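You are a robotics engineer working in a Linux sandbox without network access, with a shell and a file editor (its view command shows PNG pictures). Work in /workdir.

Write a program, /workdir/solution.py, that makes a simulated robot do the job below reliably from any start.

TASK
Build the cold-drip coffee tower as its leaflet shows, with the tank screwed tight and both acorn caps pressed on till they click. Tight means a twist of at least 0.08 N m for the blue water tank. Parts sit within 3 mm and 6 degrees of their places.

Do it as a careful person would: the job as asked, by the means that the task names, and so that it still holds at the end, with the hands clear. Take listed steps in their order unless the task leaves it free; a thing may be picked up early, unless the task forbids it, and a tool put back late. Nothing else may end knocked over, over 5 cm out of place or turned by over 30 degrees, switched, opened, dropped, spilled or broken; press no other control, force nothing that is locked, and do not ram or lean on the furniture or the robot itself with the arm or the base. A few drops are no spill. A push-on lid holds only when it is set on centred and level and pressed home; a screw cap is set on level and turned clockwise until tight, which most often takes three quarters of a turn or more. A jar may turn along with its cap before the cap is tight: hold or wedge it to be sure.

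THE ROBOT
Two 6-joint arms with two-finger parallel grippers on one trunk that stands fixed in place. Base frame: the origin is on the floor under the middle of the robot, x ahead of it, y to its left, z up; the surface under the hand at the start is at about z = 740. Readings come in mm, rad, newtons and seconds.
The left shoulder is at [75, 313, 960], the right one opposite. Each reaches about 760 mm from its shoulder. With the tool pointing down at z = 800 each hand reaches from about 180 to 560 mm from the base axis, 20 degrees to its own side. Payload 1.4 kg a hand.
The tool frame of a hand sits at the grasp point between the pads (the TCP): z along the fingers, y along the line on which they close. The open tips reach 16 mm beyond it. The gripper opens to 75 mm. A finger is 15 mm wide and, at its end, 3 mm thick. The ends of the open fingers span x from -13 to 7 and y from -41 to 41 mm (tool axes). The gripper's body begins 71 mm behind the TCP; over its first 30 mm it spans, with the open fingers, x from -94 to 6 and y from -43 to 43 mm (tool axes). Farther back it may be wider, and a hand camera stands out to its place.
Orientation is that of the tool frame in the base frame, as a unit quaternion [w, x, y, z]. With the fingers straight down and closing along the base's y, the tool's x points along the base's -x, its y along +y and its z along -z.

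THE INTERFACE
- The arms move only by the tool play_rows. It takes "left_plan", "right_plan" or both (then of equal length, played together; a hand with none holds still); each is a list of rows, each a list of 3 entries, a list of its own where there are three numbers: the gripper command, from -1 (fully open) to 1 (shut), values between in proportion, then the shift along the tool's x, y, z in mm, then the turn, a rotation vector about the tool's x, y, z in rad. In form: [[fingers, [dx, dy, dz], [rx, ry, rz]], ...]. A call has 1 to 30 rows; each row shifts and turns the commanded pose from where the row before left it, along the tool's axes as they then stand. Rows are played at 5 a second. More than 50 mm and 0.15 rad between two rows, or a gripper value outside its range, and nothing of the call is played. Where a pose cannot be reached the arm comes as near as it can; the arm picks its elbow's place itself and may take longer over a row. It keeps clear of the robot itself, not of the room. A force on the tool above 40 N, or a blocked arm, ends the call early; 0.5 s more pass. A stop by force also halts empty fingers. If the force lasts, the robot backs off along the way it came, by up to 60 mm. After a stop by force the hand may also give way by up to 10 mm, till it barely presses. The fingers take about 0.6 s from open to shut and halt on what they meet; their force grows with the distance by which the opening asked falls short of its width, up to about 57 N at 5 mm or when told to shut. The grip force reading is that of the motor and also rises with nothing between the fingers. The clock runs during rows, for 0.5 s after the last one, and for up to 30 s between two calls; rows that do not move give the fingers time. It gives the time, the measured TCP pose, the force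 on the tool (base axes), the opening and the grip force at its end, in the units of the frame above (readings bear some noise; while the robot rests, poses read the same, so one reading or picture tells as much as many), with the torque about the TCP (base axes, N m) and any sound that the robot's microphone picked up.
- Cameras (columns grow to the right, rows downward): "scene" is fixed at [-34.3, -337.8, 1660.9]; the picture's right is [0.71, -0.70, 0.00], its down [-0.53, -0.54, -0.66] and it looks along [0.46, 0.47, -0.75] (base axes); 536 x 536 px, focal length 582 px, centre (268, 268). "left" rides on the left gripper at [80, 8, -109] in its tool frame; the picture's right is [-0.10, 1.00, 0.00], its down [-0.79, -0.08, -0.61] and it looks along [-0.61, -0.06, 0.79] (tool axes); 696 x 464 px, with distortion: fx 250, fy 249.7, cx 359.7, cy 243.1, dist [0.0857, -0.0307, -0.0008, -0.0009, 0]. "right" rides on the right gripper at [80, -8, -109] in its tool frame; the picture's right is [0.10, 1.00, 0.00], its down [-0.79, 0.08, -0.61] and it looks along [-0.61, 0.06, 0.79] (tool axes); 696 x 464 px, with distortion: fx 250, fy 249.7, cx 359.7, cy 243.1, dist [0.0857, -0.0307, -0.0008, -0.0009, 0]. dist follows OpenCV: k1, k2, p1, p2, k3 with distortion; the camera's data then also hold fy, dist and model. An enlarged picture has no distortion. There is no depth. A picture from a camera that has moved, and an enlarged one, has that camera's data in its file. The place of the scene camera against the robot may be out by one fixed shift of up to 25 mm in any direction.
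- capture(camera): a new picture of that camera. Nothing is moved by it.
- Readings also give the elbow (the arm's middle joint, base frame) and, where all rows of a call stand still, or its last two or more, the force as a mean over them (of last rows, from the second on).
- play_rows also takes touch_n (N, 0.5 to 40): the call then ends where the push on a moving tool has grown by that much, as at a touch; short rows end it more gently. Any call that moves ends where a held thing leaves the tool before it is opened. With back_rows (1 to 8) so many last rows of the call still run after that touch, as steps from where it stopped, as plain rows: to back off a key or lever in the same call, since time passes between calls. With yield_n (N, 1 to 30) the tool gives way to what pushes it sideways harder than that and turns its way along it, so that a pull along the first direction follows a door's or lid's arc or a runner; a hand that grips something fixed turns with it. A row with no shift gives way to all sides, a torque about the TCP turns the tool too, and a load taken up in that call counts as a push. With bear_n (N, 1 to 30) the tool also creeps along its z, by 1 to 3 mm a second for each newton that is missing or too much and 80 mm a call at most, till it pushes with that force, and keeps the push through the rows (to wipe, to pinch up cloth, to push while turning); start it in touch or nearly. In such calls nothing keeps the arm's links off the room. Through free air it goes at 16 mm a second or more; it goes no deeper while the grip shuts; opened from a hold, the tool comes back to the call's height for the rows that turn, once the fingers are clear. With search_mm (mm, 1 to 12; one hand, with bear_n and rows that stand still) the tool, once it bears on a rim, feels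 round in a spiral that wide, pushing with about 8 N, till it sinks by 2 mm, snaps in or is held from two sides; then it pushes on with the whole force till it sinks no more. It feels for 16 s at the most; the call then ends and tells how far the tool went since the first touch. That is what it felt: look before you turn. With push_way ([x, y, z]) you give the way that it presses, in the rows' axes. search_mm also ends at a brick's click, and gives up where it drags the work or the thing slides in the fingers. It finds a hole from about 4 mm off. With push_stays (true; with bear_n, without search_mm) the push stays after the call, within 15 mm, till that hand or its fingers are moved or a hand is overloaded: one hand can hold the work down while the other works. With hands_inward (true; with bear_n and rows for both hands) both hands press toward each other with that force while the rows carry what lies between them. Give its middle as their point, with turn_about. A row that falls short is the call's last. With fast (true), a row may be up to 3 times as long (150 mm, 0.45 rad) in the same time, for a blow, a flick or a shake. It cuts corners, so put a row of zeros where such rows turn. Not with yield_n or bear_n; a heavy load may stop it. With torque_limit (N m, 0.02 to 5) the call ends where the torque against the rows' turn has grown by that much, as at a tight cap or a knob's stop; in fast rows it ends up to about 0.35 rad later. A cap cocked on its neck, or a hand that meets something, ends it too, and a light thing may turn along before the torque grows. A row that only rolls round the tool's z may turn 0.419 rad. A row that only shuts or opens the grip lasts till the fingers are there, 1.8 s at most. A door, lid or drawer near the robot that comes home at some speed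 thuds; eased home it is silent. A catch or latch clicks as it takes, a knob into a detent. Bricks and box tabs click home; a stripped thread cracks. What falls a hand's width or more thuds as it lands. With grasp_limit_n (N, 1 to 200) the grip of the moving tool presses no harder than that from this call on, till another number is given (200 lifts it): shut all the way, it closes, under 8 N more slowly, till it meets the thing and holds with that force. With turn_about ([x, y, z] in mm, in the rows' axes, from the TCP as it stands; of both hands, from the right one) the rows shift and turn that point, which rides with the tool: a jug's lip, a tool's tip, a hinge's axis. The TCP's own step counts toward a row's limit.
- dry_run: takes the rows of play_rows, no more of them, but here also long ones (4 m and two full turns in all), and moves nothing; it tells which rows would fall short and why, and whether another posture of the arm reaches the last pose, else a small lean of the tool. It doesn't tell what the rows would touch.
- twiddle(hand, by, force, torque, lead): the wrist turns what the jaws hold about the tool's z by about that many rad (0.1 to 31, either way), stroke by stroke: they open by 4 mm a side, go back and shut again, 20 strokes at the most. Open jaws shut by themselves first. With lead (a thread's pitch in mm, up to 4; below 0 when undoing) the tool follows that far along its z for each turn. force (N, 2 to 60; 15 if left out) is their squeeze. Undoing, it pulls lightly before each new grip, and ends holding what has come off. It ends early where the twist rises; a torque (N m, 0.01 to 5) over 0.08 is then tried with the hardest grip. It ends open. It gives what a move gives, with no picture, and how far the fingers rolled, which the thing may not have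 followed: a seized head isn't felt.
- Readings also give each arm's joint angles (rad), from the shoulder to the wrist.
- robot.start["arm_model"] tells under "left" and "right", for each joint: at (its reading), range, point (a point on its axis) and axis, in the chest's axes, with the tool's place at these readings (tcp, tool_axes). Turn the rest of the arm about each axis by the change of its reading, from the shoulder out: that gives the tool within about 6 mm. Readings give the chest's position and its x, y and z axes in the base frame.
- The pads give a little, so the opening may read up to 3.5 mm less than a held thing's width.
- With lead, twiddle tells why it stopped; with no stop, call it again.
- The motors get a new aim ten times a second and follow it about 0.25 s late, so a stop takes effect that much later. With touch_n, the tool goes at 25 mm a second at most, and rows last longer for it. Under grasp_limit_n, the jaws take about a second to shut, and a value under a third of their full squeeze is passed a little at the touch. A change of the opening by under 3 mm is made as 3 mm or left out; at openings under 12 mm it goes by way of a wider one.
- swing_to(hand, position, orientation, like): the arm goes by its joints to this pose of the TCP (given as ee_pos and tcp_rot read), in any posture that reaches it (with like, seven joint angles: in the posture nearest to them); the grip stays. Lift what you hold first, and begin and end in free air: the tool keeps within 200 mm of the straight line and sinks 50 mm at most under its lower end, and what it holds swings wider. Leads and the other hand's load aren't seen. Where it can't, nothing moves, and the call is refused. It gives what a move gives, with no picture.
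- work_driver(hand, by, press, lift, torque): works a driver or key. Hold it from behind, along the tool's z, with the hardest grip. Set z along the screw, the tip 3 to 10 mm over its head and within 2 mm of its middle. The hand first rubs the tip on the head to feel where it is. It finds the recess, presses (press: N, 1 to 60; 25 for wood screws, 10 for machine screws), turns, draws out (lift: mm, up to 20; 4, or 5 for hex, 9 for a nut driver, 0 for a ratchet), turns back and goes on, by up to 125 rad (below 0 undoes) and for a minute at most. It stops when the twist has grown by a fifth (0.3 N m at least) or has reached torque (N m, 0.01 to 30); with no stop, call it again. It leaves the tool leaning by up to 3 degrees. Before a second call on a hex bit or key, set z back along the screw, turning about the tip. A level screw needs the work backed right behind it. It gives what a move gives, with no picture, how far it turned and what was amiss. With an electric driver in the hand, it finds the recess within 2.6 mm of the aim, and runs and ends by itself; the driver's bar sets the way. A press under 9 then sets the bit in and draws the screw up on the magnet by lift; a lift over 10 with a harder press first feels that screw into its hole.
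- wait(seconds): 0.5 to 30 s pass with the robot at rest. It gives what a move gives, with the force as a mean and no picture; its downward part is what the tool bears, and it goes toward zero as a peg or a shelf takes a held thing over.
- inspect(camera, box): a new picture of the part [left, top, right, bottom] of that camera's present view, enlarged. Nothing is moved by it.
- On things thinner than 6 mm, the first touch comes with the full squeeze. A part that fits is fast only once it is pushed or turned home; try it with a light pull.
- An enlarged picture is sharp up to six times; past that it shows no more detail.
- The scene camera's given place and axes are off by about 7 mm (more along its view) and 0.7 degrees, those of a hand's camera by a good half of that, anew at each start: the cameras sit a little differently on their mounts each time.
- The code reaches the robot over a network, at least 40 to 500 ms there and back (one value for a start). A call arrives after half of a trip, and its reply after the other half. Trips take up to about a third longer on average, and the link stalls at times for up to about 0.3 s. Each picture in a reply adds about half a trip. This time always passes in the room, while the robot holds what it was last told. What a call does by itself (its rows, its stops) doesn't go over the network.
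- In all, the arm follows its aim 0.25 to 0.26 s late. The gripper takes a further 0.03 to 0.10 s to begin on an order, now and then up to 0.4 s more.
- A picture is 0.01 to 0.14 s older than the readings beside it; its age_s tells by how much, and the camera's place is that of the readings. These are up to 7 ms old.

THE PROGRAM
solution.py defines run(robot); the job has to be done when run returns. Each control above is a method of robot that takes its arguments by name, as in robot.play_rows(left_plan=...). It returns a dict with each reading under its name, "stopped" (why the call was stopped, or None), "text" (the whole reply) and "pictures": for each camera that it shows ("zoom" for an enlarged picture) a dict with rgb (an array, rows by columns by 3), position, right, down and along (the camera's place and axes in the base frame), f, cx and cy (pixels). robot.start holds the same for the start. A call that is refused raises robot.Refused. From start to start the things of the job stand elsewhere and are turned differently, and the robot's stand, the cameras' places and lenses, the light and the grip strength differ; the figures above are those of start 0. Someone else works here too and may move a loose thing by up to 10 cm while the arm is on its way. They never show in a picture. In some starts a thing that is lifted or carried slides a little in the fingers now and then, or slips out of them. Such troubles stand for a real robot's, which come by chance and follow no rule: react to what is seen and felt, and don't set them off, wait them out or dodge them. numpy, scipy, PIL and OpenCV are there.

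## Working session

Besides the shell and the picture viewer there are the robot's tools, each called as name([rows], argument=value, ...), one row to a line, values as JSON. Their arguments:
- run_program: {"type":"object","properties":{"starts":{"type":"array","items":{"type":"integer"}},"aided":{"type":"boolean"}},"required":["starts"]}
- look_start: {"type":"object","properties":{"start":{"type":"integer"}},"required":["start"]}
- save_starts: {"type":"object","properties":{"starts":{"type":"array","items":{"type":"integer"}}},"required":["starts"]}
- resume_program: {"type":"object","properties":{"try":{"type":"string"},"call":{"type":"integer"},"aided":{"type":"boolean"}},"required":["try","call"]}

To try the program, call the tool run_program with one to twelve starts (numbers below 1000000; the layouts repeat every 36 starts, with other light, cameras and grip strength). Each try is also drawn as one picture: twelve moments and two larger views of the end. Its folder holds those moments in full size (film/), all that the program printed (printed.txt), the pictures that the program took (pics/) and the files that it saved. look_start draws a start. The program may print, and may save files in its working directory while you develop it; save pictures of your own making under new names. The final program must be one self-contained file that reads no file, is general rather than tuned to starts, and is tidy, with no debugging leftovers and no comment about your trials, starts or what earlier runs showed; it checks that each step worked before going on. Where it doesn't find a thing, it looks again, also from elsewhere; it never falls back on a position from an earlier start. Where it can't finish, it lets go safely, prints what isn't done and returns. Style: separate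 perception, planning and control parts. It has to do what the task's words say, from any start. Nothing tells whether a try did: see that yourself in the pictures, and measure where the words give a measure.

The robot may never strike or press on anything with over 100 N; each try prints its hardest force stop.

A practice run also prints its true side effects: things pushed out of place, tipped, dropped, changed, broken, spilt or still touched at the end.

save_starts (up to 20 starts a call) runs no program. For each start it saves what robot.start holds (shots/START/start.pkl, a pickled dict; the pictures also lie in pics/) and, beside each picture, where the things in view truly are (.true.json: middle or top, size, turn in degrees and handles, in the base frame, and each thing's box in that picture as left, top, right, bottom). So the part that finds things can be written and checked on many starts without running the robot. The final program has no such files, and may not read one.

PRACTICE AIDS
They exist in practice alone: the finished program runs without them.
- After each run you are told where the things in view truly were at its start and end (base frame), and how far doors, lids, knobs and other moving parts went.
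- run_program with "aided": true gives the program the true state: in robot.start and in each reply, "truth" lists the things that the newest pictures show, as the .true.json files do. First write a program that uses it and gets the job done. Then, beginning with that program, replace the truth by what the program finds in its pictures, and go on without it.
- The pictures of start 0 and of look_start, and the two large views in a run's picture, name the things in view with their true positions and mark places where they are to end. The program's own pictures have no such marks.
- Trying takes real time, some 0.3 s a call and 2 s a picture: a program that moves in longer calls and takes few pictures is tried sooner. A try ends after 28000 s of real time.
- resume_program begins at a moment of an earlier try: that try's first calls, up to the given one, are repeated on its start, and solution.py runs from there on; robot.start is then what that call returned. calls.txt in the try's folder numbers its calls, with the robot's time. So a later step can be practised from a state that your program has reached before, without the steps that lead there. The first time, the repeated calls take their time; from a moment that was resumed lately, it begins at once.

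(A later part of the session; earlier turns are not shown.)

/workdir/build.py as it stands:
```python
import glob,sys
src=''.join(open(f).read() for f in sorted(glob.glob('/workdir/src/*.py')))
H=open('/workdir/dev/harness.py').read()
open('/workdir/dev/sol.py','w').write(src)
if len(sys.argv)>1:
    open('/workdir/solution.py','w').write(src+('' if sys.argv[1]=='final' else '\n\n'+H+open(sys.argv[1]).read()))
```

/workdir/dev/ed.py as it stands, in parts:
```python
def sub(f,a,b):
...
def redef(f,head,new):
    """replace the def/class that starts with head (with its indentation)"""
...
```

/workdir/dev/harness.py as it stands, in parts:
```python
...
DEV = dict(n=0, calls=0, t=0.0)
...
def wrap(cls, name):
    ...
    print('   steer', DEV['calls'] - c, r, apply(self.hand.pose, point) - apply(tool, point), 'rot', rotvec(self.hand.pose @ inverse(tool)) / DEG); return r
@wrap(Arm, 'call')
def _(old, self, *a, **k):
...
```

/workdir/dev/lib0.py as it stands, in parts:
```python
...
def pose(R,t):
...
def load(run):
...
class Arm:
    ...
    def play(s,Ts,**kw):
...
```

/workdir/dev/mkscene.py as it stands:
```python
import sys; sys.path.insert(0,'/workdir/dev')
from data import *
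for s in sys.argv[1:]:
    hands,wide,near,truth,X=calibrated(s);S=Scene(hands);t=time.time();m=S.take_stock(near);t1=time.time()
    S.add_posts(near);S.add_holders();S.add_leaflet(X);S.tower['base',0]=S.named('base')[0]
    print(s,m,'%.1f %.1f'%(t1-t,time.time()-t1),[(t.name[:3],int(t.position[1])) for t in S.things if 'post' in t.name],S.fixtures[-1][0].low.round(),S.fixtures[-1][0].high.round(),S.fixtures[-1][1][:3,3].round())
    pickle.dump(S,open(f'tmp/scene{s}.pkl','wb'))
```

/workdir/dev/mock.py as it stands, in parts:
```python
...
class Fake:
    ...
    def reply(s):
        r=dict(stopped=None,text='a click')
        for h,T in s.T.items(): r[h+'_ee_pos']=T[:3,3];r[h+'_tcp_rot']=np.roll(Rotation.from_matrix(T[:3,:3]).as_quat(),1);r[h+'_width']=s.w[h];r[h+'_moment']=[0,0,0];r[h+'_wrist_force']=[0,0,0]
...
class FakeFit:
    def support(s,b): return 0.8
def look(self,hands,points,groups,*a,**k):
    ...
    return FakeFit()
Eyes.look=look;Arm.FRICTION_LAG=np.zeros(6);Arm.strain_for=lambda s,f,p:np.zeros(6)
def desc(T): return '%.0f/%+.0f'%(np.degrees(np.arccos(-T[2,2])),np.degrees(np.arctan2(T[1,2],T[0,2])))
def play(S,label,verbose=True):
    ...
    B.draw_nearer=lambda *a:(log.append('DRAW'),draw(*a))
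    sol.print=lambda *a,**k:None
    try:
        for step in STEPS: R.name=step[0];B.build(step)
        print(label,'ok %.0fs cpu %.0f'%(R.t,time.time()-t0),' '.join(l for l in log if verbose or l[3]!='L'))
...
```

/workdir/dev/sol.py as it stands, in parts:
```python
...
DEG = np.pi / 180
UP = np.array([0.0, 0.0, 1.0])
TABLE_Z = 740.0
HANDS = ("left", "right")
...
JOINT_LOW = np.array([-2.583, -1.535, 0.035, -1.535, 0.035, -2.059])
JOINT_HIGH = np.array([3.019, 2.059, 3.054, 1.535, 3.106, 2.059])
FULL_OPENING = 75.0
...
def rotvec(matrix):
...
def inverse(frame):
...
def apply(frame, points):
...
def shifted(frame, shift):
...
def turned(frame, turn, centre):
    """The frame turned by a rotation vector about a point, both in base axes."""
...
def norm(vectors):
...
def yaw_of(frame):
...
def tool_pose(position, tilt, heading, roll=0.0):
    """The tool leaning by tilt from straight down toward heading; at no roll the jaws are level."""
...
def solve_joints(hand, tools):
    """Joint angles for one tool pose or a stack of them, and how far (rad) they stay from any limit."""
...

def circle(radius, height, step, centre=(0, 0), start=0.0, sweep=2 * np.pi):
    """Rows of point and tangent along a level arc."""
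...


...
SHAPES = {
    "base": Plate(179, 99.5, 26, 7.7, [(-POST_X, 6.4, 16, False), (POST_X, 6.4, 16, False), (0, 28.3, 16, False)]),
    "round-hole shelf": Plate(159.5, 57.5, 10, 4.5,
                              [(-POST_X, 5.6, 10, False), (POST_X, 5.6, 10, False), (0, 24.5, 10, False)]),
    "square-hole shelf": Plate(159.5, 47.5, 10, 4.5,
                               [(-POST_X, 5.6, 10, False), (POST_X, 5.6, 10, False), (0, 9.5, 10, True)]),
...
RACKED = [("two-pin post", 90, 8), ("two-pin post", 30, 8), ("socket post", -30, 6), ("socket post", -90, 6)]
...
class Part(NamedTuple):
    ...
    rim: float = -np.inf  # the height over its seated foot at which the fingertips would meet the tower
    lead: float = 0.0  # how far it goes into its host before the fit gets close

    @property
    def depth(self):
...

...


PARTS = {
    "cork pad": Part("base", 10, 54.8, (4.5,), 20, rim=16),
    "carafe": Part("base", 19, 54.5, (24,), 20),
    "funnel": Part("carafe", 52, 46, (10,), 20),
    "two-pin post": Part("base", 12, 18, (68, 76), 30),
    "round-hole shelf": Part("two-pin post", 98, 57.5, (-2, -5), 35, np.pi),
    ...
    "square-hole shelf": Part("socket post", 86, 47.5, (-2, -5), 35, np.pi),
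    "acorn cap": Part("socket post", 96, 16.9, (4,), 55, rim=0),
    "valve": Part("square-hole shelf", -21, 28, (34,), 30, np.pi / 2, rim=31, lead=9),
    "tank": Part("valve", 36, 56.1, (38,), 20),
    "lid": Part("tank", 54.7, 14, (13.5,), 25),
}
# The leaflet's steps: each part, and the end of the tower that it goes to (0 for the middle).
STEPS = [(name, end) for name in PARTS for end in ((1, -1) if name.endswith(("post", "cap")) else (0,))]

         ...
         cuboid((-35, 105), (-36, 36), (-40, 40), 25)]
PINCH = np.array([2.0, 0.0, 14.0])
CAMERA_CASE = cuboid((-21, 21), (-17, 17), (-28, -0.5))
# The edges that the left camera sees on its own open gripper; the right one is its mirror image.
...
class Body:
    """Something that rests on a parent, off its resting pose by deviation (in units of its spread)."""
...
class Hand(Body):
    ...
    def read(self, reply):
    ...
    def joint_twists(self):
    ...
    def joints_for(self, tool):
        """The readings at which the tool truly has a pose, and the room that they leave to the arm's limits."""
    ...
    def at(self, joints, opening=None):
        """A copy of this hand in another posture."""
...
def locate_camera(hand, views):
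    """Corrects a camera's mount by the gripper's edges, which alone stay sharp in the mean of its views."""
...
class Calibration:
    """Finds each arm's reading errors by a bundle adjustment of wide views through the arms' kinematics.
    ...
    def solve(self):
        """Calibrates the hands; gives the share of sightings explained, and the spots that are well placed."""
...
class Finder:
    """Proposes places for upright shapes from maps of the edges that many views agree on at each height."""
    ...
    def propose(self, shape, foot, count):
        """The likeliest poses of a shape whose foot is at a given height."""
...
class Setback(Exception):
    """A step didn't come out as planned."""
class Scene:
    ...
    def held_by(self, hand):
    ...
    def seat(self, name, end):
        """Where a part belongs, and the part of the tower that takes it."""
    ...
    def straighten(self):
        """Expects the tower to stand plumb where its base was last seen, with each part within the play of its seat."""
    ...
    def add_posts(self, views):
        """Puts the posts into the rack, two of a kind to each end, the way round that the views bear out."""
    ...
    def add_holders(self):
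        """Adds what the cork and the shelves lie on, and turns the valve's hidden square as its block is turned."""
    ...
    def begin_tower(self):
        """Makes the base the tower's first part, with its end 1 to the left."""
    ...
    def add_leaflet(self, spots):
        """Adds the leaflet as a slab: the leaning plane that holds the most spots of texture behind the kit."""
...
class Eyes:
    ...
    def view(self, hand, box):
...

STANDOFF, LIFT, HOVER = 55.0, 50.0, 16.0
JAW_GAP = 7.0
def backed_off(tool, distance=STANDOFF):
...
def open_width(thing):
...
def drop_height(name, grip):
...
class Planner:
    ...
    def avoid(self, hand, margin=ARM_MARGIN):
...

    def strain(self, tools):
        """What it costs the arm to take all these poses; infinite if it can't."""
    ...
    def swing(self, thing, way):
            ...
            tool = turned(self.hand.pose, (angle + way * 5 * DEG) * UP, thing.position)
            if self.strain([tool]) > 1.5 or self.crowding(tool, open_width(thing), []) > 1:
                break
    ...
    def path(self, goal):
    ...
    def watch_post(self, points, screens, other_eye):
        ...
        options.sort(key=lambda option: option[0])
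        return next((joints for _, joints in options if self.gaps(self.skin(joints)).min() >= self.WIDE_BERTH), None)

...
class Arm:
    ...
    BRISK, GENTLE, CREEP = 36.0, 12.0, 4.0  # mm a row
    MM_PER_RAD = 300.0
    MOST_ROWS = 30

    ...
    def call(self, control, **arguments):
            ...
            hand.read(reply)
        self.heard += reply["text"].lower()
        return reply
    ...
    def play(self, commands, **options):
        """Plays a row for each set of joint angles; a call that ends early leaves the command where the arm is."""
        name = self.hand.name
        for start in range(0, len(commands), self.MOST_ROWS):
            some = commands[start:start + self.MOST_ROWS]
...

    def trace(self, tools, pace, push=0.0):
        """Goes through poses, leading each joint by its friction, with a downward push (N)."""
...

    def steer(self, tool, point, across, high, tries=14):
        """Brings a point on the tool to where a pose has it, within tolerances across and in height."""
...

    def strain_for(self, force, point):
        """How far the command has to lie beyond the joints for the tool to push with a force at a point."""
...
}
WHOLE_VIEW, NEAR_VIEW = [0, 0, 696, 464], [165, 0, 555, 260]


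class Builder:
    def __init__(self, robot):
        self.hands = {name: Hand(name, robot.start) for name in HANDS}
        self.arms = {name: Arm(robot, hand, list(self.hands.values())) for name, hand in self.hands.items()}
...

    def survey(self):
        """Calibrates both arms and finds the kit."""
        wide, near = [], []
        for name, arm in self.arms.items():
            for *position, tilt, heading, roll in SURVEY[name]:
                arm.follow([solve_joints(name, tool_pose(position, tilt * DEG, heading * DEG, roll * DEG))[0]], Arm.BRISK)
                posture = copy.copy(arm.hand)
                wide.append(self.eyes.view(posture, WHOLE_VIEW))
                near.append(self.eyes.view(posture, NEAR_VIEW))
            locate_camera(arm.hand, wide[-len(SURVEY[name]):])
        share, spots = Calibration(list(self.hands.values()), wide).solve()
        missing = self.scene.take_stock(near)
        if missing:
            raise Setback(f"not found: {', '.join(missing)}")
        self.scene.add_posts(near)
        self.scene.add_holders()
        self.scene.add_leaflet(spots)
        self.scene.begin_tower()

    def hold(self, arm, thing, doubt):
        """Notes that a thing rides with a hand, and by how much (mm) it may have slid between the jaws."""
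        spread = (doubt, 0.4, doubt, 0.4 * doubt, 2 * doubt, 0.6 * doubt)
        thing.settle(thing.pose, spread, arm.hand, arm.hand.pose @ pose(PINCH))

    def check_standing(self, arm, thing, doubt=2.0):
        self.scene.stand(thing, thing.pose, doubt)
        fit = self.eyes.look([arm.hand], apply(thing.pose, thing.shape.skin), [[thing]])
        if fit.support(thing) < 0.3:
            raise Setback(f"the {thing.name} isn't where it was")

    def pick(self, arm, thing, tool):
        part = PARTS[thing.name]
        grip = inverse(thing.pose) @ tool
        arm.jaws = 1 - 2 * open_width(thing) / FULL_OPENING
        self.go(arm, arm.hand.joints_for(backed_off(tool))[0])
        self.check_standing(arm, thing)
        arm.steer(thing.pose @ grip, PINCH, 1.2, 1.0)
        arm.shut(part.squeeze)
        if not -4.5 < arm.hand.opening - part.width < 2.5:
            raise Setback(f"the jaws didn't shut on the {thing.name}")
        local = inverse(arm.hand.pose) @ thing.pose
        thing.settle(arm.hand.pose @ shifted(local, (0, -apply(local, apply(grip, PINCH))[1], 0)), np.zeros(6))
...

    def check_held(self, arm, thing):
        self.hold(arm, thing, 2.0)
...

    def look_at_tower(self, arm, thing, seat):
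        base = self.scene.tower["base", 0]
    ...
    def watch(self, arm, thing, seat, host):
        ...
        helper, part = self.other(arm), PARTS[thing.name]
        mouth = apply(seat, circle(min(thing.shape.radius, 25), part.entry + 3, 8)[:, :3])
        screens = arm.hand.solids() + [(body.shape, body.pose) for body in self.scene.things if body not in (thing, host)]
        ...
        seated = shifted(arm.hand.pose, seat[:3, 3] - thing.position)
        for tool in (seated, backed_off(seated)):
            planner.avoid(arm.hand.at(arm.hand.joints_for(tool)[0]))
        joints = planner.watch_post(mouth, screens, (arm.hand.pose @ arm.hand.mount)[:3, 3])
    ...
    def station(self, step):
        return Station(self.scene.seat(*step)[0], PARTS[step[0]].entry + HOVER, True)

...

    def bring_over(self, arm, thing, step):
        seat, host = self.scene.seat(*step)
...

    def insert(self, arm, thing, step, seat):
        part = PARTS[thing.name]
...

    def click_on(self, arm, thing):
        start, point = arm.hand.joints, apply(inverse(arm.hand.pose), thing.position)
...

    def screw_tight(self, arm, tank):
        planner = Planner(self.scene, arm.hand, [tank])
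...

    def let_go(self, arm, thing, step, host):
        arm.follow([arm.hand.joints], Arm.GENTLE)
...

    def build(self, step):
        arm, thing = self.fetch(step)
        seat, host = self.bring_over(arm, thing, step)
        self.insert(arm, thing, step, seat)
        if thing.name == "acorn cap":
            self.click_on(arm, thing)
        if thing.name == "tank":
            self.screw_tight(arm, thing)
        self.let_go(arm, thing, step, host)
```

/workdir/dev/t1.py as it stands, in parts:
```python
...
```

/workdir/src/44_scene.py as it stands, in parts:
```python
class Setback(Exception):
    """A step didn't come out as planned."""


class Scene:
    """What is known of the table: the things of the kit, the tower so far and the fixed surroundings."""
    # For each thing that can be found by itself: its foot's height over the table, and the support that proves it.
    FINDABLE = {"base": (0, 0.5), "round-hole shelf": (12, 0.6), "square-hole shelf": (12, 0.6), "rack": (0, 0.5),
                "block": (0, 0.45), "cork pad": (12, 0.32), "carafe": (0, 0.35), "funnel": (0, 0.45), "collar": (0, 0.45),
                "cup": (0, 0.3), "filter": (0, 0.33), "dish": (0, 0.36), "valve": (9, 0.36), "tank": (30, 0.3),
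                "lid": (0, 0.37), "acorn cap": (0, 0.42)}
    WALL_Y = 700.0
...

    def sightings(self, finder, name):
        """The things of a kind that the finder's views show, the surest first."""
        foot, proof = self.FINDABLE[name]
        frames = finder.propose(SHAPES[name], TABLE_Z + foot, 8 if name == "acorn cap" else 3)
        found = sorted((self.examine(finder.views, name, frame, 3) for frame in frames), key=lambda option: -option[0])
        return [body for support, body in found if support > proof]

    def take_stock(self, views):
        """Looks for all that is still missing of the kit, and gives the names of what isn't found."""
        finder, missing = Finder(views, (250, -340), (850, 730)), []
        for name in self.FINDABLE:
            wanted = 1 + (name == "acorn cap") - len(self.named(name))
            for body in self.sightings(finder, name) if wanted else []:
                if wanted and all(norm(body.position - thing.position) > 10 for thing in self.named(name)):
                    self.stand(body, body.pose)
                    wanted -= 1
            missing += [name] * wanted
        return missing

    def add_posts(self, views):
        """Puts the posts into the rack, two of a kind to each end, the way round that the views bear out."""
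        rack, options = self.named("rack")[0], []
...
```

```bash
cd /workdir && cat > tmp/p3.py <<'EOF'
import sys; sys.path.insert(0,'dev')
from ed import *
s=open('src/44_scene.py').read()
a=s.index('    FINDABLE = {');b=s.index('    WALL_Y')
s=s[:a]+'''    FINDABLE = {"base": (0, 0.5), "round-hole shelf": (12, 0.55), "square-hole shelf": (12, 0.6), "rack": (0, 0.55),
                "block": (0, 0.45), "cork pad": (12, 0.33), "carafe": (0, 0.35), "funnel": (0, 0.45), "collar": (0, 0.45),
                "cup": (0, 0.32), "filter": (0, 0.35), "dish": (0, 0.4), "valve": (9, 0.4), "tank": (30, 0.35),
                "lid": (0, 0.45), "acorn cap": (0, 0.42)}
'''+s[b:]
open('src/44_scene.py','w').write(s)
sub('44','''    """A step didn't come out as planned."""
''','''    """A step didn't come out as planned."""


class Lost(Setback):
    """A thing isn't where it was taken to be."""

    def __init__(self, thing):
        super().__init__(f"the {thing.name} isn't where it should be")
        self.thing = thing
''')
redef('44','    def sightings','''
    def sightings(self, finder, name):
        """The poses in which the finder's views show a thing of a kind, the surest first."""
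        foot, proof = self.FINDABLE[name]
        frames = finder.propose(SHAPES[name], TABLE_Z + foot, 8 if name == "acorn cap" else 3)
        found = sorted((self.examine(finder.views, name, frame, 3) for frame in frames), key=lambda option: -option[0])
        return [frame for support, frame in found if support > proof]

    def posts_in_rack(self, views, name):
        """The poses of the racked posts of a kind; two of a kind share an end, the one that the views bear out."""
        options = [(0, [])]
        for rack, way in itertools.product(self.named("rack"), (1, -1)):
            posts = [(kind, *self.examine(views, kind, rack.pose @ pose((way * along, 0, foot)), 1.5))
                     for kind, along, foot in RACKED]
            options.append((sum(support for _, support, _ in posts),
                            [frame for kind, support, frame in posts if kind == name and support > 0.4]))
        return max(options, key=lambda option: option[0])[1]

    def missing(self):
        return [name for name in [*self.FINDABLE, *POSTS] if len(self.named(name)) < 1 + (name in PAIRED)]
''')
redef('44','    def take_stock','''
    def take_stock(self, views):
        """Looks in the views for all that is missing of the kit."""
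        finder = Finder(views, (250, -340), (850, 730))
        for name in self.missing():
            for frame in self.posts_in_rack(views, name) if name in POSTS else self.sightings(finder, name):
                if name in self.missing() and all(norm(frame[:3, 3] - thing.position) > 10 for thing in self.things):
                    self.stand(Body(name, SHAPES[name]), frame)
''')
redef('44','    def add_posts','')
sub('30','''STEPS = [(name, end) for name in PARTS for end in ((1, -1) if name.endswith(("post", "cap")) else (0,))]''',
'''STEPS = [(name, end) for name in PARTS for end in ((1, -1) if name in PAIRED else (0,))]''')
sub('30','''# The leaflet's steps''','''POSTS = ("two-pin post", "socket post")
PAIRED = (*POSTS, "acorn cap")
BURIED = ("cork pad", "filter")
# The leaflet's steps''')

# control
redef('60','    def circle','')
redef('60','    def steer','''
    def nudge(self, shift, point, tool, force=(0, 0, 0)):
        """Moves the command on, so that a point on the tool shifts, or pushes harder, while the tool turns toward a pose."""
        rows = np.vstack([self.jacobian(point), self.hand.joint_twists()[3:]])
        wanted = np.r_[shift, self.GAIN * rotvec(tool @ inverse(self.hand.pose))]
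        step = np.linalg.solve(rows.T @ rows + np.eye(6), rows.T @ wanted)
        self.play([self.command + step + force @ rows[:3] / self.STIFFNESS])

    def miss(self, tool, point):
        """The way from a point on the tool to where a pose has it."""
        return apply(tool, point) - apply(self.hand.pose, point)

    def steer(self, tool, point, across, high, tries=14):
        """Brings a point on the tool to where a pose has it, within tolerances across and in height."""
        self.slide(tool)
        for _ in range(tries):
            miss = self.miss(tool, point)
            if norm(miss[:2]) < across and abs(miss[2]) < high:
                return True
            self.nudge(miss * (0.6, 0.6, 0.9), point, tool)
        return False

    def lower(self, tool, point, mouth):
        """Lowers a point on the tool to where a pose has it, most closely on line at the height of a mouth.

        Where something holds it up, it stops and takes the push off again. Tells whether it got there.
        """
        behind = 0.0
        for _ in range(40):
            miss = self.miss(tool, point)
            if miss[2] > -0.5:
                return True
            if behind > self.STALL:
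                break
            on_line = norm(miss[:2]) < 0.9 + 0.3 * abs(apply(self.hand.pose, point)[2] - mouth)
            self.nudge([*self.GAIN * miss[:2], -self.STRIDE * on_line], point, tool)
            behind = max(behind + self.STRIDE * on_line + miss[2] - self.miss(tool, point)[2], 0.0)
        self.nudge(behind * UP, point, tool)
        return False
''')
redef('60','    def strain_for','')
redef('60','    def trace','''
    def trace(self, tools, pace):
        """Goes through poses, leading each joint by its friction."""
        route = np.array([self.hand.joints_for(tool)[0] for tool in tools])
        self.follow(route + self.FRICTION_LAG * np.tanh(np.gradient(route, axis=0) * len(route) / 0.005), pace)
''')
sub('60','''    MM_PER_RAD = 300.0
''','''    GAIN = 0.45  # the share of a miss that one call corrects
    STRIDE, STALL = 2.5, 9.0  # a step down, and how far the tool falls behind when something holds it up
    MM_PER_RAD = 300.0
''')
EOF
python3 tmp/p3.py; python3 - <<'EOF'
import sys; sys.path.insert(0,'/workdir/dev')
import lib0,numpy as np
L=lib0.load('/workdir/runs/012_start8')
for n,e in enumerate(L):
    if 'snap' in e['r'].get('text',''): print(n,[l for l in e['r']['text'].split('\n') if not l.startswith(('left','right','chest'))],[k for k in e['r']])
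EOF
ls runs/012_start8; tail -5 runs/012_start8/calls.txt
```

```text
555 ['time_s: 805.6', 'heard: snap'] ['stopped', 'text', 'time_s', 'left_ee_pos', 'left_tcp_rot', 'left_wrist_force', 'left_moment', 'left_width', 'left_grip_force', 'left_joint angles', 'left_elbow', 'right_ee_pos', 'right_tcp_rot', 'right_wrist_force', 'right_moment', 'right_width', 'right_grip_force', 'right_joint angles', 'right_elbow', "left joints allow a turn about the tool's z of", 'chest position', 'chest axes', 'heard', 'truth', 'pictures']
598 ['time_s: 871.8', 'heard: snap'] ['stopped', 'text', 'time_s', 'left_ee_pos', 'left_tcp_rot', 'left_wrist_force', 'left_moment', 'left_width', 'left_grip_force', 'left_joint angles', 'left_elbow', 'right_ee_pos', 'right_tcp_rot', 'right_wrist_force', 'right_moment', 'right_width', 'right_grip_force', 'right_joint angles', 'right_elbow', "left joints allow a turn about the tool's z of", 'chest position', 'chest axes', 'heard', 'truth', 'pictures']
L
calls.txt
film
film.png
log.pkl
out.txt
pics
printed.txt
solution.py
663 961.4 s play_rows
664 962.4 s play_rows
665 966.3 s play_rows
666 966.6 s inspect
667 967.0 s inspect
```

```bash
cd /workdir && cat > tmp/p4.py <<'EOF'
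import sys; sys.path.insert(0,'dev')
from ed import *
redef('60','    def nudge','''
    def correction(self, shift, point, tool):
        """The least change of the joints that shifts a point on the tool, while the tool turns toward a pose."""
        rows = np.vstack([self.jacobian(point), self.hand.joint_twists()[3:]])
        wanted = np.r_[shift, self.GAIN * rotvec(tool @ inverse(self.hand.pose))]
        return np.linalg.solve(rows.T @ rows + np.eye(6), rows.T @ wanted)

    def nudge(self, shift, point, tool):
        self.play([self.command + self.correction(shift, point, tool)])

    def bear(self, push, point, tool):
        """Pushes down harder by some newtons at a point on the tool, and keeps it over where a pose has it."""
        lead = -push * self.jacobian(point)[2] / self.STIFFNESS
        self.follow([self.command + lead + self.correction(self.GAIN * self.miss(tool, point) * LEVEL, point, tool)], self.GENTLE)

    def turn(self, angle, point, tool):
        """Turns the tool on from a pose about the upright through a point on it, and gives the new pose."""
        goal = turned(tool, angle * UP, apply(tool, point))
        step = self.hand.joints_for(goal)[0] - self.hand.joints_for(tool)[0]
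        self.follow([self.command + step + self.correction(self.GAIN * self.miss(tool, point) * LEVEL, point, tool)], self.BRISK)
        return goal
''')
sub('10','''TABLE_Z = 740.0''','''LEVEL = np.array([1.0, 1.0, 0.0])
TABLE_Z = 740.0''')
sub('60','''            self.nudge([*self.GAIN * miss[:2], -self.STRIDE * on_line], point, tool)''','''            self.nudge(self.GAIN * miss * LEVEL - self.STRIDE * on_line * UP, point, tool)''')
sub('60','''        self.heard += reply["text"].lower()''','''        self.heard += str(reply.get("heard", ""))''')

redef('70','    def survey','''
    def survey(self):
        """Calibrates both arms and finds the kit."""
        wide, near = [], []
        for name, arm in self.arms.items():
            for tool in survey_poses(name):
                arm.follow([solve_joints(name, tool)[0]], Arm.BRISK)
                posture = copy.copy(arm.hand)
                wide.append(self.eyes.view(posture, WHOLE_VIEW))
                near.append(self.eyes.view(posture, NEAR_VIEW))
            locate_camera(arm.hand, wide[-len(SURVEY[name]):])
        share, spots = Calibration(list(self.hands.values()), wide).solve()
        self.scene.add_leaflet(spots)
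        self.scene.take_stock(near)
        self.seek()
        self.scene.add_holders()
        self.scene.begin_tower()

    def sweep(self, shift):
        """Views of the table from those poses of the survey, shifted, that the arms can take."""
        views = []
        for name, arm in self.arms.items():
            for tool in survey_poses(name) if not self.scene.held_by(arm.hand) else []:
                joints, room = arm.hand.joints_for(shifted(tool, shift))
                if room > Planner.LEAST_ROOM and Planner(self.scene, arm.hand, [self.other(arm).hand]).is_roomy(joints):
                    arm.jaws = -1.0
                    self.go(arm, joints)
                    views.append(self.eyes.view(copy.copy(arm.hand), NEAR_VIEW))
        return views

    def seek(self):
        """Looks from new places till nothing of the kit is missing."""
        for shift in ((-15, 25, -10), (20, -30, -25)):
            if self.scene.missing():
                self.scene.take_stock(self.sweep(shift))
        if self.scene.missing():
            raise Setback(f"not found: {', '.join(self.scene.missing())}")
''')
sub('70','''WHOLE_VIEW, NEAR_VIEW = [0, 0, 696, 464], [165, 0, 555, 260]
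''','''WHOLE_VIEW, NEAR_VIEW = [0, 0, 696, 464], [165, 0, 555, 260]


def survey_poses(hand):
    return [tool_pose(row[:3], *np.multiply(row[3:], DEG)) for row in SURVEY[hand]]
''')
sub('50','''        return next((joints for _, joints in options if self.gaps(self.skin(joints)).min() >= self.WIDE_BERTH), None)''',
'''        return next((joints for _, joints in options if self.is_roomy(joints)), None)''')
sub('50','''    def strain(self, tools):''','''    def is_roomy(self, joints):
        return self.gaps(self.skin(joints)).min() >= self.WIDE_BERTH

    def strain(self, tools):''')
redef('70','    def check_standing','''
    def check_standing(self, arm, thing, doubt=2.0):
        self.scene.stand(thing, thing.pose, doubt)
        fit = self.eyes.look([arm.hand], apply(thing.pose, thing.shape.skin), [[thing]])
        if fit.support(thing) < 0.45:
            raise Lost(thing)
''')
redef('70','    def check_held','''
    def check_grip(self, arm, thing):
        if not -4.5 < arm.hand.opening - PARTS[thing.name].width < 2.5:
            raise Lost(thing)

    def check_held(self, arm, thing):
        self.check_grip(arm, thing)
        self.hold(arm, thing, 2.0)
        fit = self.eyes.look([arm.hand], apply(thing.pose, thing.shape.skin), [[thing]])
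        if fit.support(thing) < 0.35:
            raise Setback(f"the {thing.name} isn't seen in the hand")
''')
sub('70','''        if not -4.5 < arm.hand.opening - part.width < 2.5:
            raise Setback(f"the jaws didn't shut on the {thing.name}")
''','''        self.check_grip(arm, thing)
''')
redef('70','    def look_at_tower','''
    def look_at_tower(self, arm, thing, step, doubt=1.0):
        """Measures the tower and the part for a step with both cameras; gives the part's way to its seat."""
        self.scene.straighten()
        if thing.parent is arm.hand:
            self.check_grip(arm, thing)
            self.hold(arm, thing, doubt)
        points = np.vstack([apply(frame, thing.shape.skin) for frame in (thing.pose, self.scene.seat(*step)[0])])
        tower = [part for part in self.scene.tower.values() if part is not thing and part.name not in BURIED]
        fit = self.eyes.look([arm.hand, self.other(arm).hand], points, [tower, [thing]])
        if fit.support(*tower) < 0.3:
            raise Setback("the tower isn't seen")
        if fit.support(thing) < 0.35:
            raise Setback(f"the {thing.name} isn't seen at the tower")
        return self.scene.seat(*step)[0][:3, 3] - thing.position
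''')
sub('70','''        mouth = apply(seat, circle(min(thing.shape.radius, 25), part.entry + 3, 8)[:, :3])''','''        mouth = apply(seat, circle(min(thing.shape.radius, 25), part.depth + 3, 8)[:, :3])''')
sub('70','''        for tool in (seated, backed_off(seated)):
            planner.avoid(arm.hand.at(arm.hand.joints_for(tool)[0]))''','''        swings = np.arange(-60, 61, 30) * DEG if thing.name == "tank" else [0]
        for tool in [backed_off(seated), *(turned(seated, swing * UP, seat[:3, 3]) for swing in swings)]:
            planner.avoid(arm.hand.at(arm.hand.joints_for(tool)[0]))''')
sub('70','PARTS[step[0]].entry + HOVER','PARTS[step[0]].depth + HOVER')
sub('50','STANDOFF, LIFT, HOVER = 55.0, 50.0, 16.0','STANDOFF, LIFT, HOVER = 55.0, 50.0, 22.0')
redef('70','    def bring_over','')
redef('70','    def insert','''
    def lower(self, arm, thing, step, height):
        """Lowers a held thing to a height over its seat; gives the way that it is then seen to have left."""
        mouth = self.scene.seat(*step)[0][2, 3] + PARTS[thing.name].entry
        arm.lower(self.tool_for(arm, thing, step, height), apply(inverse(arm.hand.pose), thing.position), mouth)
        return self.look_at_tower(arm, thing, step)

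    def insert(self, arm, thing, step):
        """Lowers a held thing into its seat, checking on it just over the mouth, just inside it and at the end."""
        part = PARTS[thing.name]
        self.look_at_tower(arm, thing, step, 2.0)
        for _ in range(6):
            end = drop_height(thing.name, inverse(thing.pose) @ arm.hand.pose)
            arm.slide(self.tool_for(arm, thing, step, part.depth + 12))
            way = self.lower(arm, thing, step, part.entry + 7)
            if -way[2] > part.entry + 4 and norm(way[:2]) > 1:
                self.lower(arm, thing, step, part.entry + 3)
            way = self.lower(arm, thing, step, max(part.entry - 5, end))
            if end + 1 < -way[2] < part.entry - 2:
                way = self.lower(arm, thing, step, end - 0.5)
            if -way[2] < end + 1.5 + part.proud and norm(way[:2]) < 3:
                return
            arm.slide(shifted(arm.hand.pose, (part.depth + HOVER + way[2]) * UP))
            self.look_at_tower(arm, thing, step, 2.0)
        raise Setback(f"the {thing.name} doesn't go in")
''')
sub('30','''    lead: float = 0.0  # how far it goes into its host before the fit gets close
''','''    lead: float = 0.0  # how far it goes into its host before the fit gets close
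    proud: float = 0.0  # how far it may stand above its seat till it is pressed or screwed home
''')
sub('30','''16.9, (4,), 55, rim=0)''','''16.9, (4,), 55, rim=0, proud=2)''')
sub('30','''56.1, (38,), 20)''','''56.1, (38,), 20, proud=4.5)''')
redef('70','    def click_on','''
    def press(self, arm, point, hardest):
        """Pushes down at a point on the tool, ever harder, till something snaps; tells whether it did."""
        tool, push, arm.heard = arm.hand.pose, 0, ""
        while push < hardest and not arm.heard:
            arm.bear(3, point, tool)
            push += 3
        arm.follow([arm.hand.joints], Arm.GENTLE)
        return "snap" in arm.heard or "click" in arm.heard

    def press_dome(self, arm, cap, step):
        """Presses a cap that sits on its pin home with the fingertips."""
        tool = shifted(arm.hand.pose, cap.position + (cap.shape.height - 1) * UP - apply(arm.hand.pose, FINGERTIP))
        arm.shut(10)
        arm.slide(shifted(tool, 25 * UP))
        arm.slide(shifted(tool, 12 * UP))
        arm.lower(shifted(tool, -4 * UP), FINGERTIP, apply(tool, FINGERTIP)[2])
        clicked = self.press(arm, FINGERTIP, 33)
        arm.slide(backed_off(arm.hand.pose))
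        arm.open(open_width(cap))
        self.look_at_tower(arm, cap, step)
        return clicked
''')
sub('30','''PINCH = np.array([2.0, 0.0, 14.0])
''','''PINCH, FINGERTIP = np.array([2.0, 0.0, 14.0]), np.array([1.0, 0.0, 16.0])
''')
redef('70','    def screw_tight','''
    def screw_tight(self, arm, tank, step):
        planner = Planner(self.scene, arm.hand, [tank])
        first, last = planner.swing(tank, 1), planner.swing(tank, -1)
        foot = apply(inverse(arm.hand.pose), tank.position)
        tool, angle = self.tool_for(arm, tank, step, 2), 0.0
        print("   swing", first / DEG, last / DEG)
        base = self.scene.tower["base", 0]
        yaw = yaw_of(base.pose)
        for stroke in range(9):
            arm.bear(3, foot, tool)
            count = int((angle - last) / (15 * DEG)) + 1
            for _ in range(count):
                tool = arm.turn((last - angle) / count, foot, tool)
                lag = (arm.command - arm.hand.joints) * 1000
                print("   turn", arm.miss(tool, foot), lag)
                if abs(lag[5]) > 35:
                    break
            self.look_at_tower(arm, tank, step)
            print("   base turned", (yaw_of(base.pose) - yaw) / DEG)
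            if abs(yaw_of(base.pose) - yaw) > 4 * DEG or abs(lag[5]) > 35:
                return
            arm.follow([arm.hand.joints], Arm.GENTLE)
            arm.open(FULL_OPENING)
            tools = [turned(tool, swing * UP, apply(tool, foot)) for swing in np.linspace(0, first - last, 20)]
            arm.trace(tools, Arm.BRISK)
            tool, angle = tools[-1], first
            arm.steer(tool, PINCH, 1.2, 2.0)
            arm.shut(15)
''')
redef('70','    def let_go','''
    def let_go(self, arm, thing, step):
        """Leaves a thing in its seat, and checks that it sits there."""
        arm.shut(3)
        arm.open(open_width(thing))
        self.scene.tower[step] = thing
        self.scene.straighten()
        arm.slide(backed_off(arm.hand.pose))
        self.look_at_tower(arm, thing, step)
''')
redef('70','    def build','''
    def build(self, step):
        arm, thing = self.fetch(step)
        self.carry(arm, thing, self.station(step))
        self.watch(arm, thing, *self.scene.seat(*step))
        self.insert(arm, thing, step)
        clicked = False
        if thing.name == "acorn cap" and step[1] > 0:
            clicked = self.press(arm, apply(inverse(arm.hand.pose), thing.position), 21)
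        if thing.name == "tank":
            self.screw_tight(arm, thing, step)
            arm.follow([arm.hand.joints], Arm.GENTLE)
        self.let_go(arm, thing, step)
        if thing.name == "acorn cap" and not clicked:
            self.press_dome(arm, thing, step)

    def recover(self, setback):
        """Gets the hands clear after a setback, and finds again what has been lost."""
        if isinstance(setback, Lost):
            self.scene.things.remove(setback.thing)
        for arm in self.arms.values():
            if not self.scene.held_by(arm.hand) and arm.jaws > 0.99:
                arm.open(min(arm.hand.opening + 2 * JAW_GAP, FULL_OPENING))
                arm.slide(backed_off(arm.hand.pose))
        self.seek()

    def accomplish(self, step):
        for _ in range(3):
            try:
                return self.build(step)
            except Lost as setback:
                print(setback)
                self.recover(setback)
        raise Setback(f"the {step[0]} can't be put in")
''')
EOF
python3 tmp/p4.py; python3 - <<'EOF'
import sys; sys.path.insert(0,'/workdir/dev')
from ed import *
sub('dev/mkscene.py','''m=S.take_stock(near);t1=time.time()
    S.add_posts(near);''','''S.take_stock(near);m=S.missing();t1=time.time()
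    ''')
sub('dev/mock.py',"r=dict(stopped=None,text='a click')","r=dict(stopped=None,text='',heard='snap')")
sub('dev/mock.py',"def support(s,b)","def support(s,*b)")
sub('dev/mock.py',";Arm.strain_for=lambda s,f,p:np.zeros(6)",";Arm.STIFFNESS=Arm.STIFFNESS*1e3")
sub('dev/harness.py','''@wrap(Arm, 'call')''','''@wrap(Arm, 'lower')
def _(old, self, tool, point, *a, **k):
    c = DEV['calls']; DEV['trail'] = []; r = old(self, tool, point, *a, **k)
    print('   lower', DEV['calls'] - c, r, ' '.join('%.1f,%.1f,%.1f' % tuple(-m) for m in DEV['trail'] + [self.miss(tool, point)]), 'rot', rotvec(self.hand.pose @ inverse(tool)) / DEG); return r
@wrap(Arm, 'correction')
def _(old, self, shift, point, tool):
    DEV.setdefault('trail', []).append(self.miss(tool, point)); return old(self, shift, point, tool)
@wrap(Builder, 'press')
def _(old, self, arm, *a, **k):
    DEV['trail'] = []; r = old(self, arm, *a, **k)
    print('   press', r, 3 * len(DEV['trail']), 'N', arm.heard, ' '.join('%.1f,%.1f,%.1f' % tuple(-m) for m in DEV['trail'][1:])); return r
@wrap(Arm, 'call')''')
sub('dev/t1.py','B.build(step)','B.accomplish(step)')
EOF
python3 build.py; (python3 dev/mkscene.py 2 3 4 5 6 7 & python3 dev/mkscene.py 8 9 10 11 12 13; wait) | cut -c1-110; (python3 dev/mock.py 2 3 4 5 6 7 & python3 dev/mock.py 8 9 10 11 12 13; wait) | cut -c1-260
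```

```text
2 [] 22.0 0.0 [('two', 19), ('two', -40), ('soc', -100), ('soc', -159)] [   0. -189. -300.] [ 60. 277. 197.] [
3 [] 21.5 0.0 [('two', 18), ('two', -34), ('soc', -87), ('soc', -140)] [   0. -208. -300.] [ 60. 257. 202.] [7
4 [] 23.5 0.0 [('two', 20), ('two', -35), ('soc', -92), ('soc', -149)] [   0. -213. -300.] [ 60. 255. 218.] [7
5 [] 22.6 0.0 [('two', 43), ('two', -16), ('soc', -75), ('soc', -135)] [   0. -310. -300.] [ 60. 258. 222.] [7
6 [] 22.9 0.0 [('two', -8), ('two', -63), ('soc', -119), ('soc', -174)] [   0. -232. -300.] [ 60. 238. 221.] [
7 [] 21.4 0.0 [('two', 24), ('two', -35), ('soc', -95), ('soc', -155)] [   0. -199. -300.] [ 60. 262. 188.] [7
8 [] 23.7 0.0 [('two', 20), ('two', -39), ('soc', -99), ('soc', -159)] [   0. -247. -300.] [ 60. 219. 220.] [7
9 [] 21.5 0.0 [('two', 74), ('two', 14), ('soc', -45), ('soc', -105)] [   0. -222. -300.] [ 60. 237. 207.] [75
10 [] 23.6 0.0 [('two', -13), ('two', -72), ('soc', -131), ('soc', -191)] [   0. -206. -300.] [ 60. 262. 202.]
11 [] 22.6 0.0 [('two', 150), ('two', 90), ('soc', 30), ('soc', -29)] [   0. -202. -300.] [ 60. 255. 167.] [77
12 [] 23.6 0.0 [('two', 33), ('two', -23), ('soc', -81), ('soc', -138)] [   0. -206. -300.] [ 60. 263. 205.] [
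13 [] 20.9 0.0 [('two', 45), ('two', -14), ('soc', -73), ('soc', -133)] [   0. -224. -300.] [ 60. 232. 222.] [
8 FAIL ('tank', 0) AssertionError('unreachable row') ['build', 'let_go', 'slide', 'trace', 'follow', 'play', 'call', 'play_rows'] acoL35/-12 valL25/-6 tanL25/-36
9 FAIL ('tank', 0) AssertionError('unreachable row') ['build', 'let_go', 'slide', 'trace', 'follow', 'play', 'call', 'play_rows'] acoL45/+12 valL20/-14 tanL25/-36
10 FAIL ('tank', 0) AssertionError('unreachable row') ['build', 'let_go', 'slide', 'trace', 'follow', 'play', 'call', 'play_rows'] acoL35/-12 valL35/-22 tanL35/-36
11 FAIL ('tank', 0) AssertionError('unreachable row') ['build', 'let_go', 'slide', 'trace', 'follow', 'play', 'call', 'play_rows'] acoL25/-60 valL25/-23 tanL25/-36
12 FAIL ('tank', 0) AssertionError('unreachable row') ['build', 'let_go', 'slide', 'trace', 'follow', 'play', 'call', 'play_rows'] acoL40/-48 valL35/-37 tanL40/-36
13 FAIL ('tank', 0) AssertionError('unreachable row') ['build', 'let_go', 'slide', 'trace', 'follow', 'play', 'call', 'play_rows'] acoL25/-12 valL30/-44 tanL35/-36
2 FAIL ('tank', 0) AssertionError('unreachable row') ['build', 'let_go', 'slide', 'trace', 'follow', 'play', 'call', 'play_rows'] acoL30/-36 valL35/-55 tanL35/-36
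3 FAIL ('tank', 0) AssertionError('unreachable row') ['build', 'let_go', 'slide', 'trace', 'follow', 'play', 'call', 'play_rows'] acoL30/-48 valL35/-46 tanL40/-36
4 FAIL ('tank', 0) AssertionError('unreachable row') ['build', 'let_go', 'slide', 'trace', 'follow', 'play', 'call', 'play_rows'] acoL35/-48 valL30/-27 tanL35/-36
5 FAIL ('tank', 0) AssertionError('unreachable row') ['build', 'let_go', 'slide', 'trace', 'follow', 'play', 'call', 'play_rows'] acoL35/-48 valL35/-18 tanL35/-36
6 FAIL ('tank', 0) AssertionError('unreachable row') ['build', 'let_go', 'slide', 'trace', 'follow', 'play', 'call', 'play_rows'] acoL40/-48 valL35/-34 tanL35/-48
7 FAIL ('tank', 0) AssertionError('unreachable row') ['build', 'let_go', 'slide', 'trace', 'follow', 'play', 'call', 'play_rows'] acoL25/-48 valL25/+3 tanL30/-36
```

```bash
cd /workdir && python3 - <<'EOF'
import sys; sys.path.insert(0,'/workdir/dev')
from ed import *
sub('60','''        name = self.hand.name
        for start''','''        name, commands = self.hand.name, np.clip(commands, JOINT_LOW + 0.005, JOINT_HIGH - 0.005)
        for start''')
sub('50','if self.strain([tool]) > 1.5 or','if self.strain([tool, backed_off(tool, 30)]) > 2 or')
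sub('dev/mock.py','''    sol.print=''','''    sw=Planner.swing if not hasattr(Planner,'sw') else Planner.sw;Planner.sw=sw;Planner.swing=lambda *a:(lambda r:(log.append('sw%.0f'%(r/DEG)),r)[1])(sw(*a))
    sol.print=''')
EOF
python3 build.py dev/t1.py; (python3 dev/mock.py 2 3 4 5 6 7 & python3 dev/mock.py 8 9 10 11 12 13; wait) | awk '{s="";for(i=6;i<=NF;i++) if($i ~ /DRAW|R[0-9]|tan|sw|lid|Err|Set/) s=s" "$i; print $1,$2,$3,$4,$5,NF,s}'
```

```text
8 ok 816s cpu 12 25  tanL25/-36 sw30 sw-35 lidL40/-48
9 ok 868s cpu 13 25  tanL25/-36 sw50 sw-50 lidL50/-48
10 ok 901s cpu 14 28  socR60/+15 socR60/+15 DRAW DRAW tanL35/-36 sw40 sw-50 lidL40/-48
11 ok 830s cpu 11 25  tanL25/-36 sw35 sw-35 lidL45/-60
12 ok 842s cpu 12 25  socR65/+23 socR55/+11 tanL40/-36 sw50 sw-45 lidL50/-48
13 ok 852s cpu 12 25  socR55/+11 tanL35/-36 sw45 sw-55 lidL40/-60
2 ok 845s cpu 14 25  socR50/+15 tanL35/-36 sw40 sw-45 lidL40/-60
3 ok 848s cpu 11 25  socR60/+10 tanL40/-36 sw50 sw-45 lidL40/-60
4 ok 902s cpu 13 27  socR65/+23 socR65/+11 DRAW tanL35/-36 sw40 sw-55 lidL40/-48
5 ok 875s cpu 12 26  socR60/+11 DRAW tanL35/-36 sw45 sw-45 lidL45/-48
6 ok 850s cpu 13 25  tanL35/-48 sw45 sw-40 lidL40/-60
7 ok 849s cpu 13 25  tanL30/-36 sw50 sw-50 lidL35/-48
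```

run_program(starts=[4,10], aided=true)

```text
start 4: the program ran to its end; ended at 11 s after 10 calls; force stops 0; side effects: none; picture: runs/015_start4/film.png
truly, at the start (base frame, mm): tower base middle [548.0, 220.0, 753.0], turned -74.0 degrees; cork pad middle [417.0, 631.0, 756.0], turned -73.0 degrees; small carafe middle [385.0, 510.0, 770.0], turned -91.0 degrees; carafe funnel middle [459.0, 420.0, 750.0], turned -58.0 degrees; two-pin post middle [751.0, 21.0, 809.0], turned -109.0 degrees; two-pin post middle [732.0, -36.0, 809.0], turned -109.0 degrees; round-hole shelf middle [547.0, 471.0, 757.0], turned -85.0 degrees; brass collar middle [406.0, 336.0, 747.0], turned -94.0 degrees; amber brew cup middle [422.0, 246.0, 770.0], turned -60.0 degrees; stemmed filter middle [388.0, 176.0, 765.0], turned -92.0 degrees; drip dish middle [438.0, 42.0, 747.0], turned -75.0 degrees; socket post middle [713.0, -93.0, 798.0], turned -109.0 degrees; socket post middle [693.0, -150.0, 798.0], turned -109.0 degrees; square-hole shelf middle [639.0, 479.0, 757.0], turned -85.0 degrees; drip valve middle [515.0, 30.0, 772.0], turned -88.0 degrees; tank lid middle [408.0, -87.0, 752.0], turned -128.0 degrees
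truly, at the end (base frame, mm): tower base middle [548.0, 220.0, 753.0], turned -74.0 degrees; cork pad middle [417.0, 631.0, 756.0], turned -73.0 degrees; small carafe middle [385.0, 510.0, 770.0], turned -91.0 degrees; carafe funnel middle [459.0, 420.0, 750.0], turned -58.0 degrees; two-pin post middle [751.0, 21.0, 809.0], turned -109.0 degrees; two-pin post middle [732.0, -36.0, 809.0], turned -109.0 degrees; round-hole shelf middle [547.0, 471.0, 757.0], turned -85.0 degrees; brass collar middle [406.0, 336.0, 747.0], turned -94.0 degrees; amber brew cup middle [422.0, 246.0, 770.0], turned -60.0 degrees; stemmed filter middle [388.0, 176.0, 765.0], turned -92.0 degrees; drip dish middle [438.0, 42.0, 747.0], turned -75.0 degrees; socket post middle [713.0, -93.0, 798.0], turned -109.0 degrees; socket post middle [693.0, -150.0, 798.0], turned -109.0 degrees; square-hole shelf middle [639.0, 479.0, 757.0], turned -85.0 degrees; drip valve middle [515.0, 30.0, 772.0], turned -88.0 degrees; tank lid middle [408.0, -87.0, 752.0], turned -128.0 degrees

start 10: the program ran to its end; ended at 701 s after 642 calls; force stops 0; side effects: tower top is still touched; picture: runs/015_start10/film.png
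truly, at the start (base frame, mm): tower base middle [532.0, 225.0, 753.0], turned -88.0 degrees; cork pad middle [411.0, 633.0, 756.0], turned -62.0 degrees; small carafe middle [422.0, 485.0, 770.0], turned -53.0 degrees; carafe funnel middle [490.0, 388.0, 750.0], turned -69.0 degrees; two-pin post middle [607.0, -15.0, 809.0], turned -81.0 degrees; two-pin post middle [616.0, -74.0, 809.0], turned -81.0 degrees; round-hole shelf middle [529.0, 519.0, 757.0], turned -88.0 degrees; brass collar middle [398.0, 329.0, 747.0], turned -86.0 degrees; amber brew cup middle [411.0, 244.0, 770.0], turned -86.0 degrees; stemmed filter middle [342.0, 163.0, 765.0], turned -59.0 degrees; drip dish middle [340.0, 70.0, 747.0], turned -101.0 degrees; socket post middle [625.0, -134.0, 798.0], turned -81.0 degrees; socket post middle [634.0, -193.0, 798.0], turned -81.0 degrees; square-hole shelf middle [622.0, 523.0, 757.0], turned -88.0 degrees; drip valve middle [498.0, 76.0, 772.0], turned -97.0 degrees; tank lid middle [402.0, -140.0, 752.0], turned -103.0 degrees
truly, at the end (base frame, mm): tower base middle [533.0, 225.0, 753.0], turned -88.0 degrees; cork pad middle [532.0, 225.0, 754.0], turned -155.0 degrees; small carafe middle [532.0, 225.0, 789.0], turned -80.0 degrees; carafe funnel middle [533.0, 225.0, 821.0], turned -82.0 degrees; two-pin post middle [531.0, 289.0, 813.0], turned -55.0 degrees; two-pin post middle [535.0, 161.0, 813.0], turned -28.0 degrees; round-hole shelf middle [534.0, 225.0, 855.0], turned -88.0 degrees; brass collar middle [534.0, 224.0, 860.0], turned -102.0 degrees; amber brew cup middle [534.0, 223.0, 874.0], turned -78.0 degrees; stemmed filter middle [535.0, 222.0, 873.0], turned -39.0 degrees; drip dish middle [535.0, 223.0, 905.0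], turned -70.0 degrees; socket post middle [531.0, 289.0, 912.0], turned -38.0 degrees; socket post middle [535.0, 161.0, 912.0], turned -51.0 degrees; square-hole shelf middle [470.0, 514.0, 798.0], turned -84.0 degrees; drip valve middle [498.0, 76.0, 772.0], turned -97.0 degrees; tank lid middle [402.0, -140.0, 752.0], turned -103.0 degrees
```

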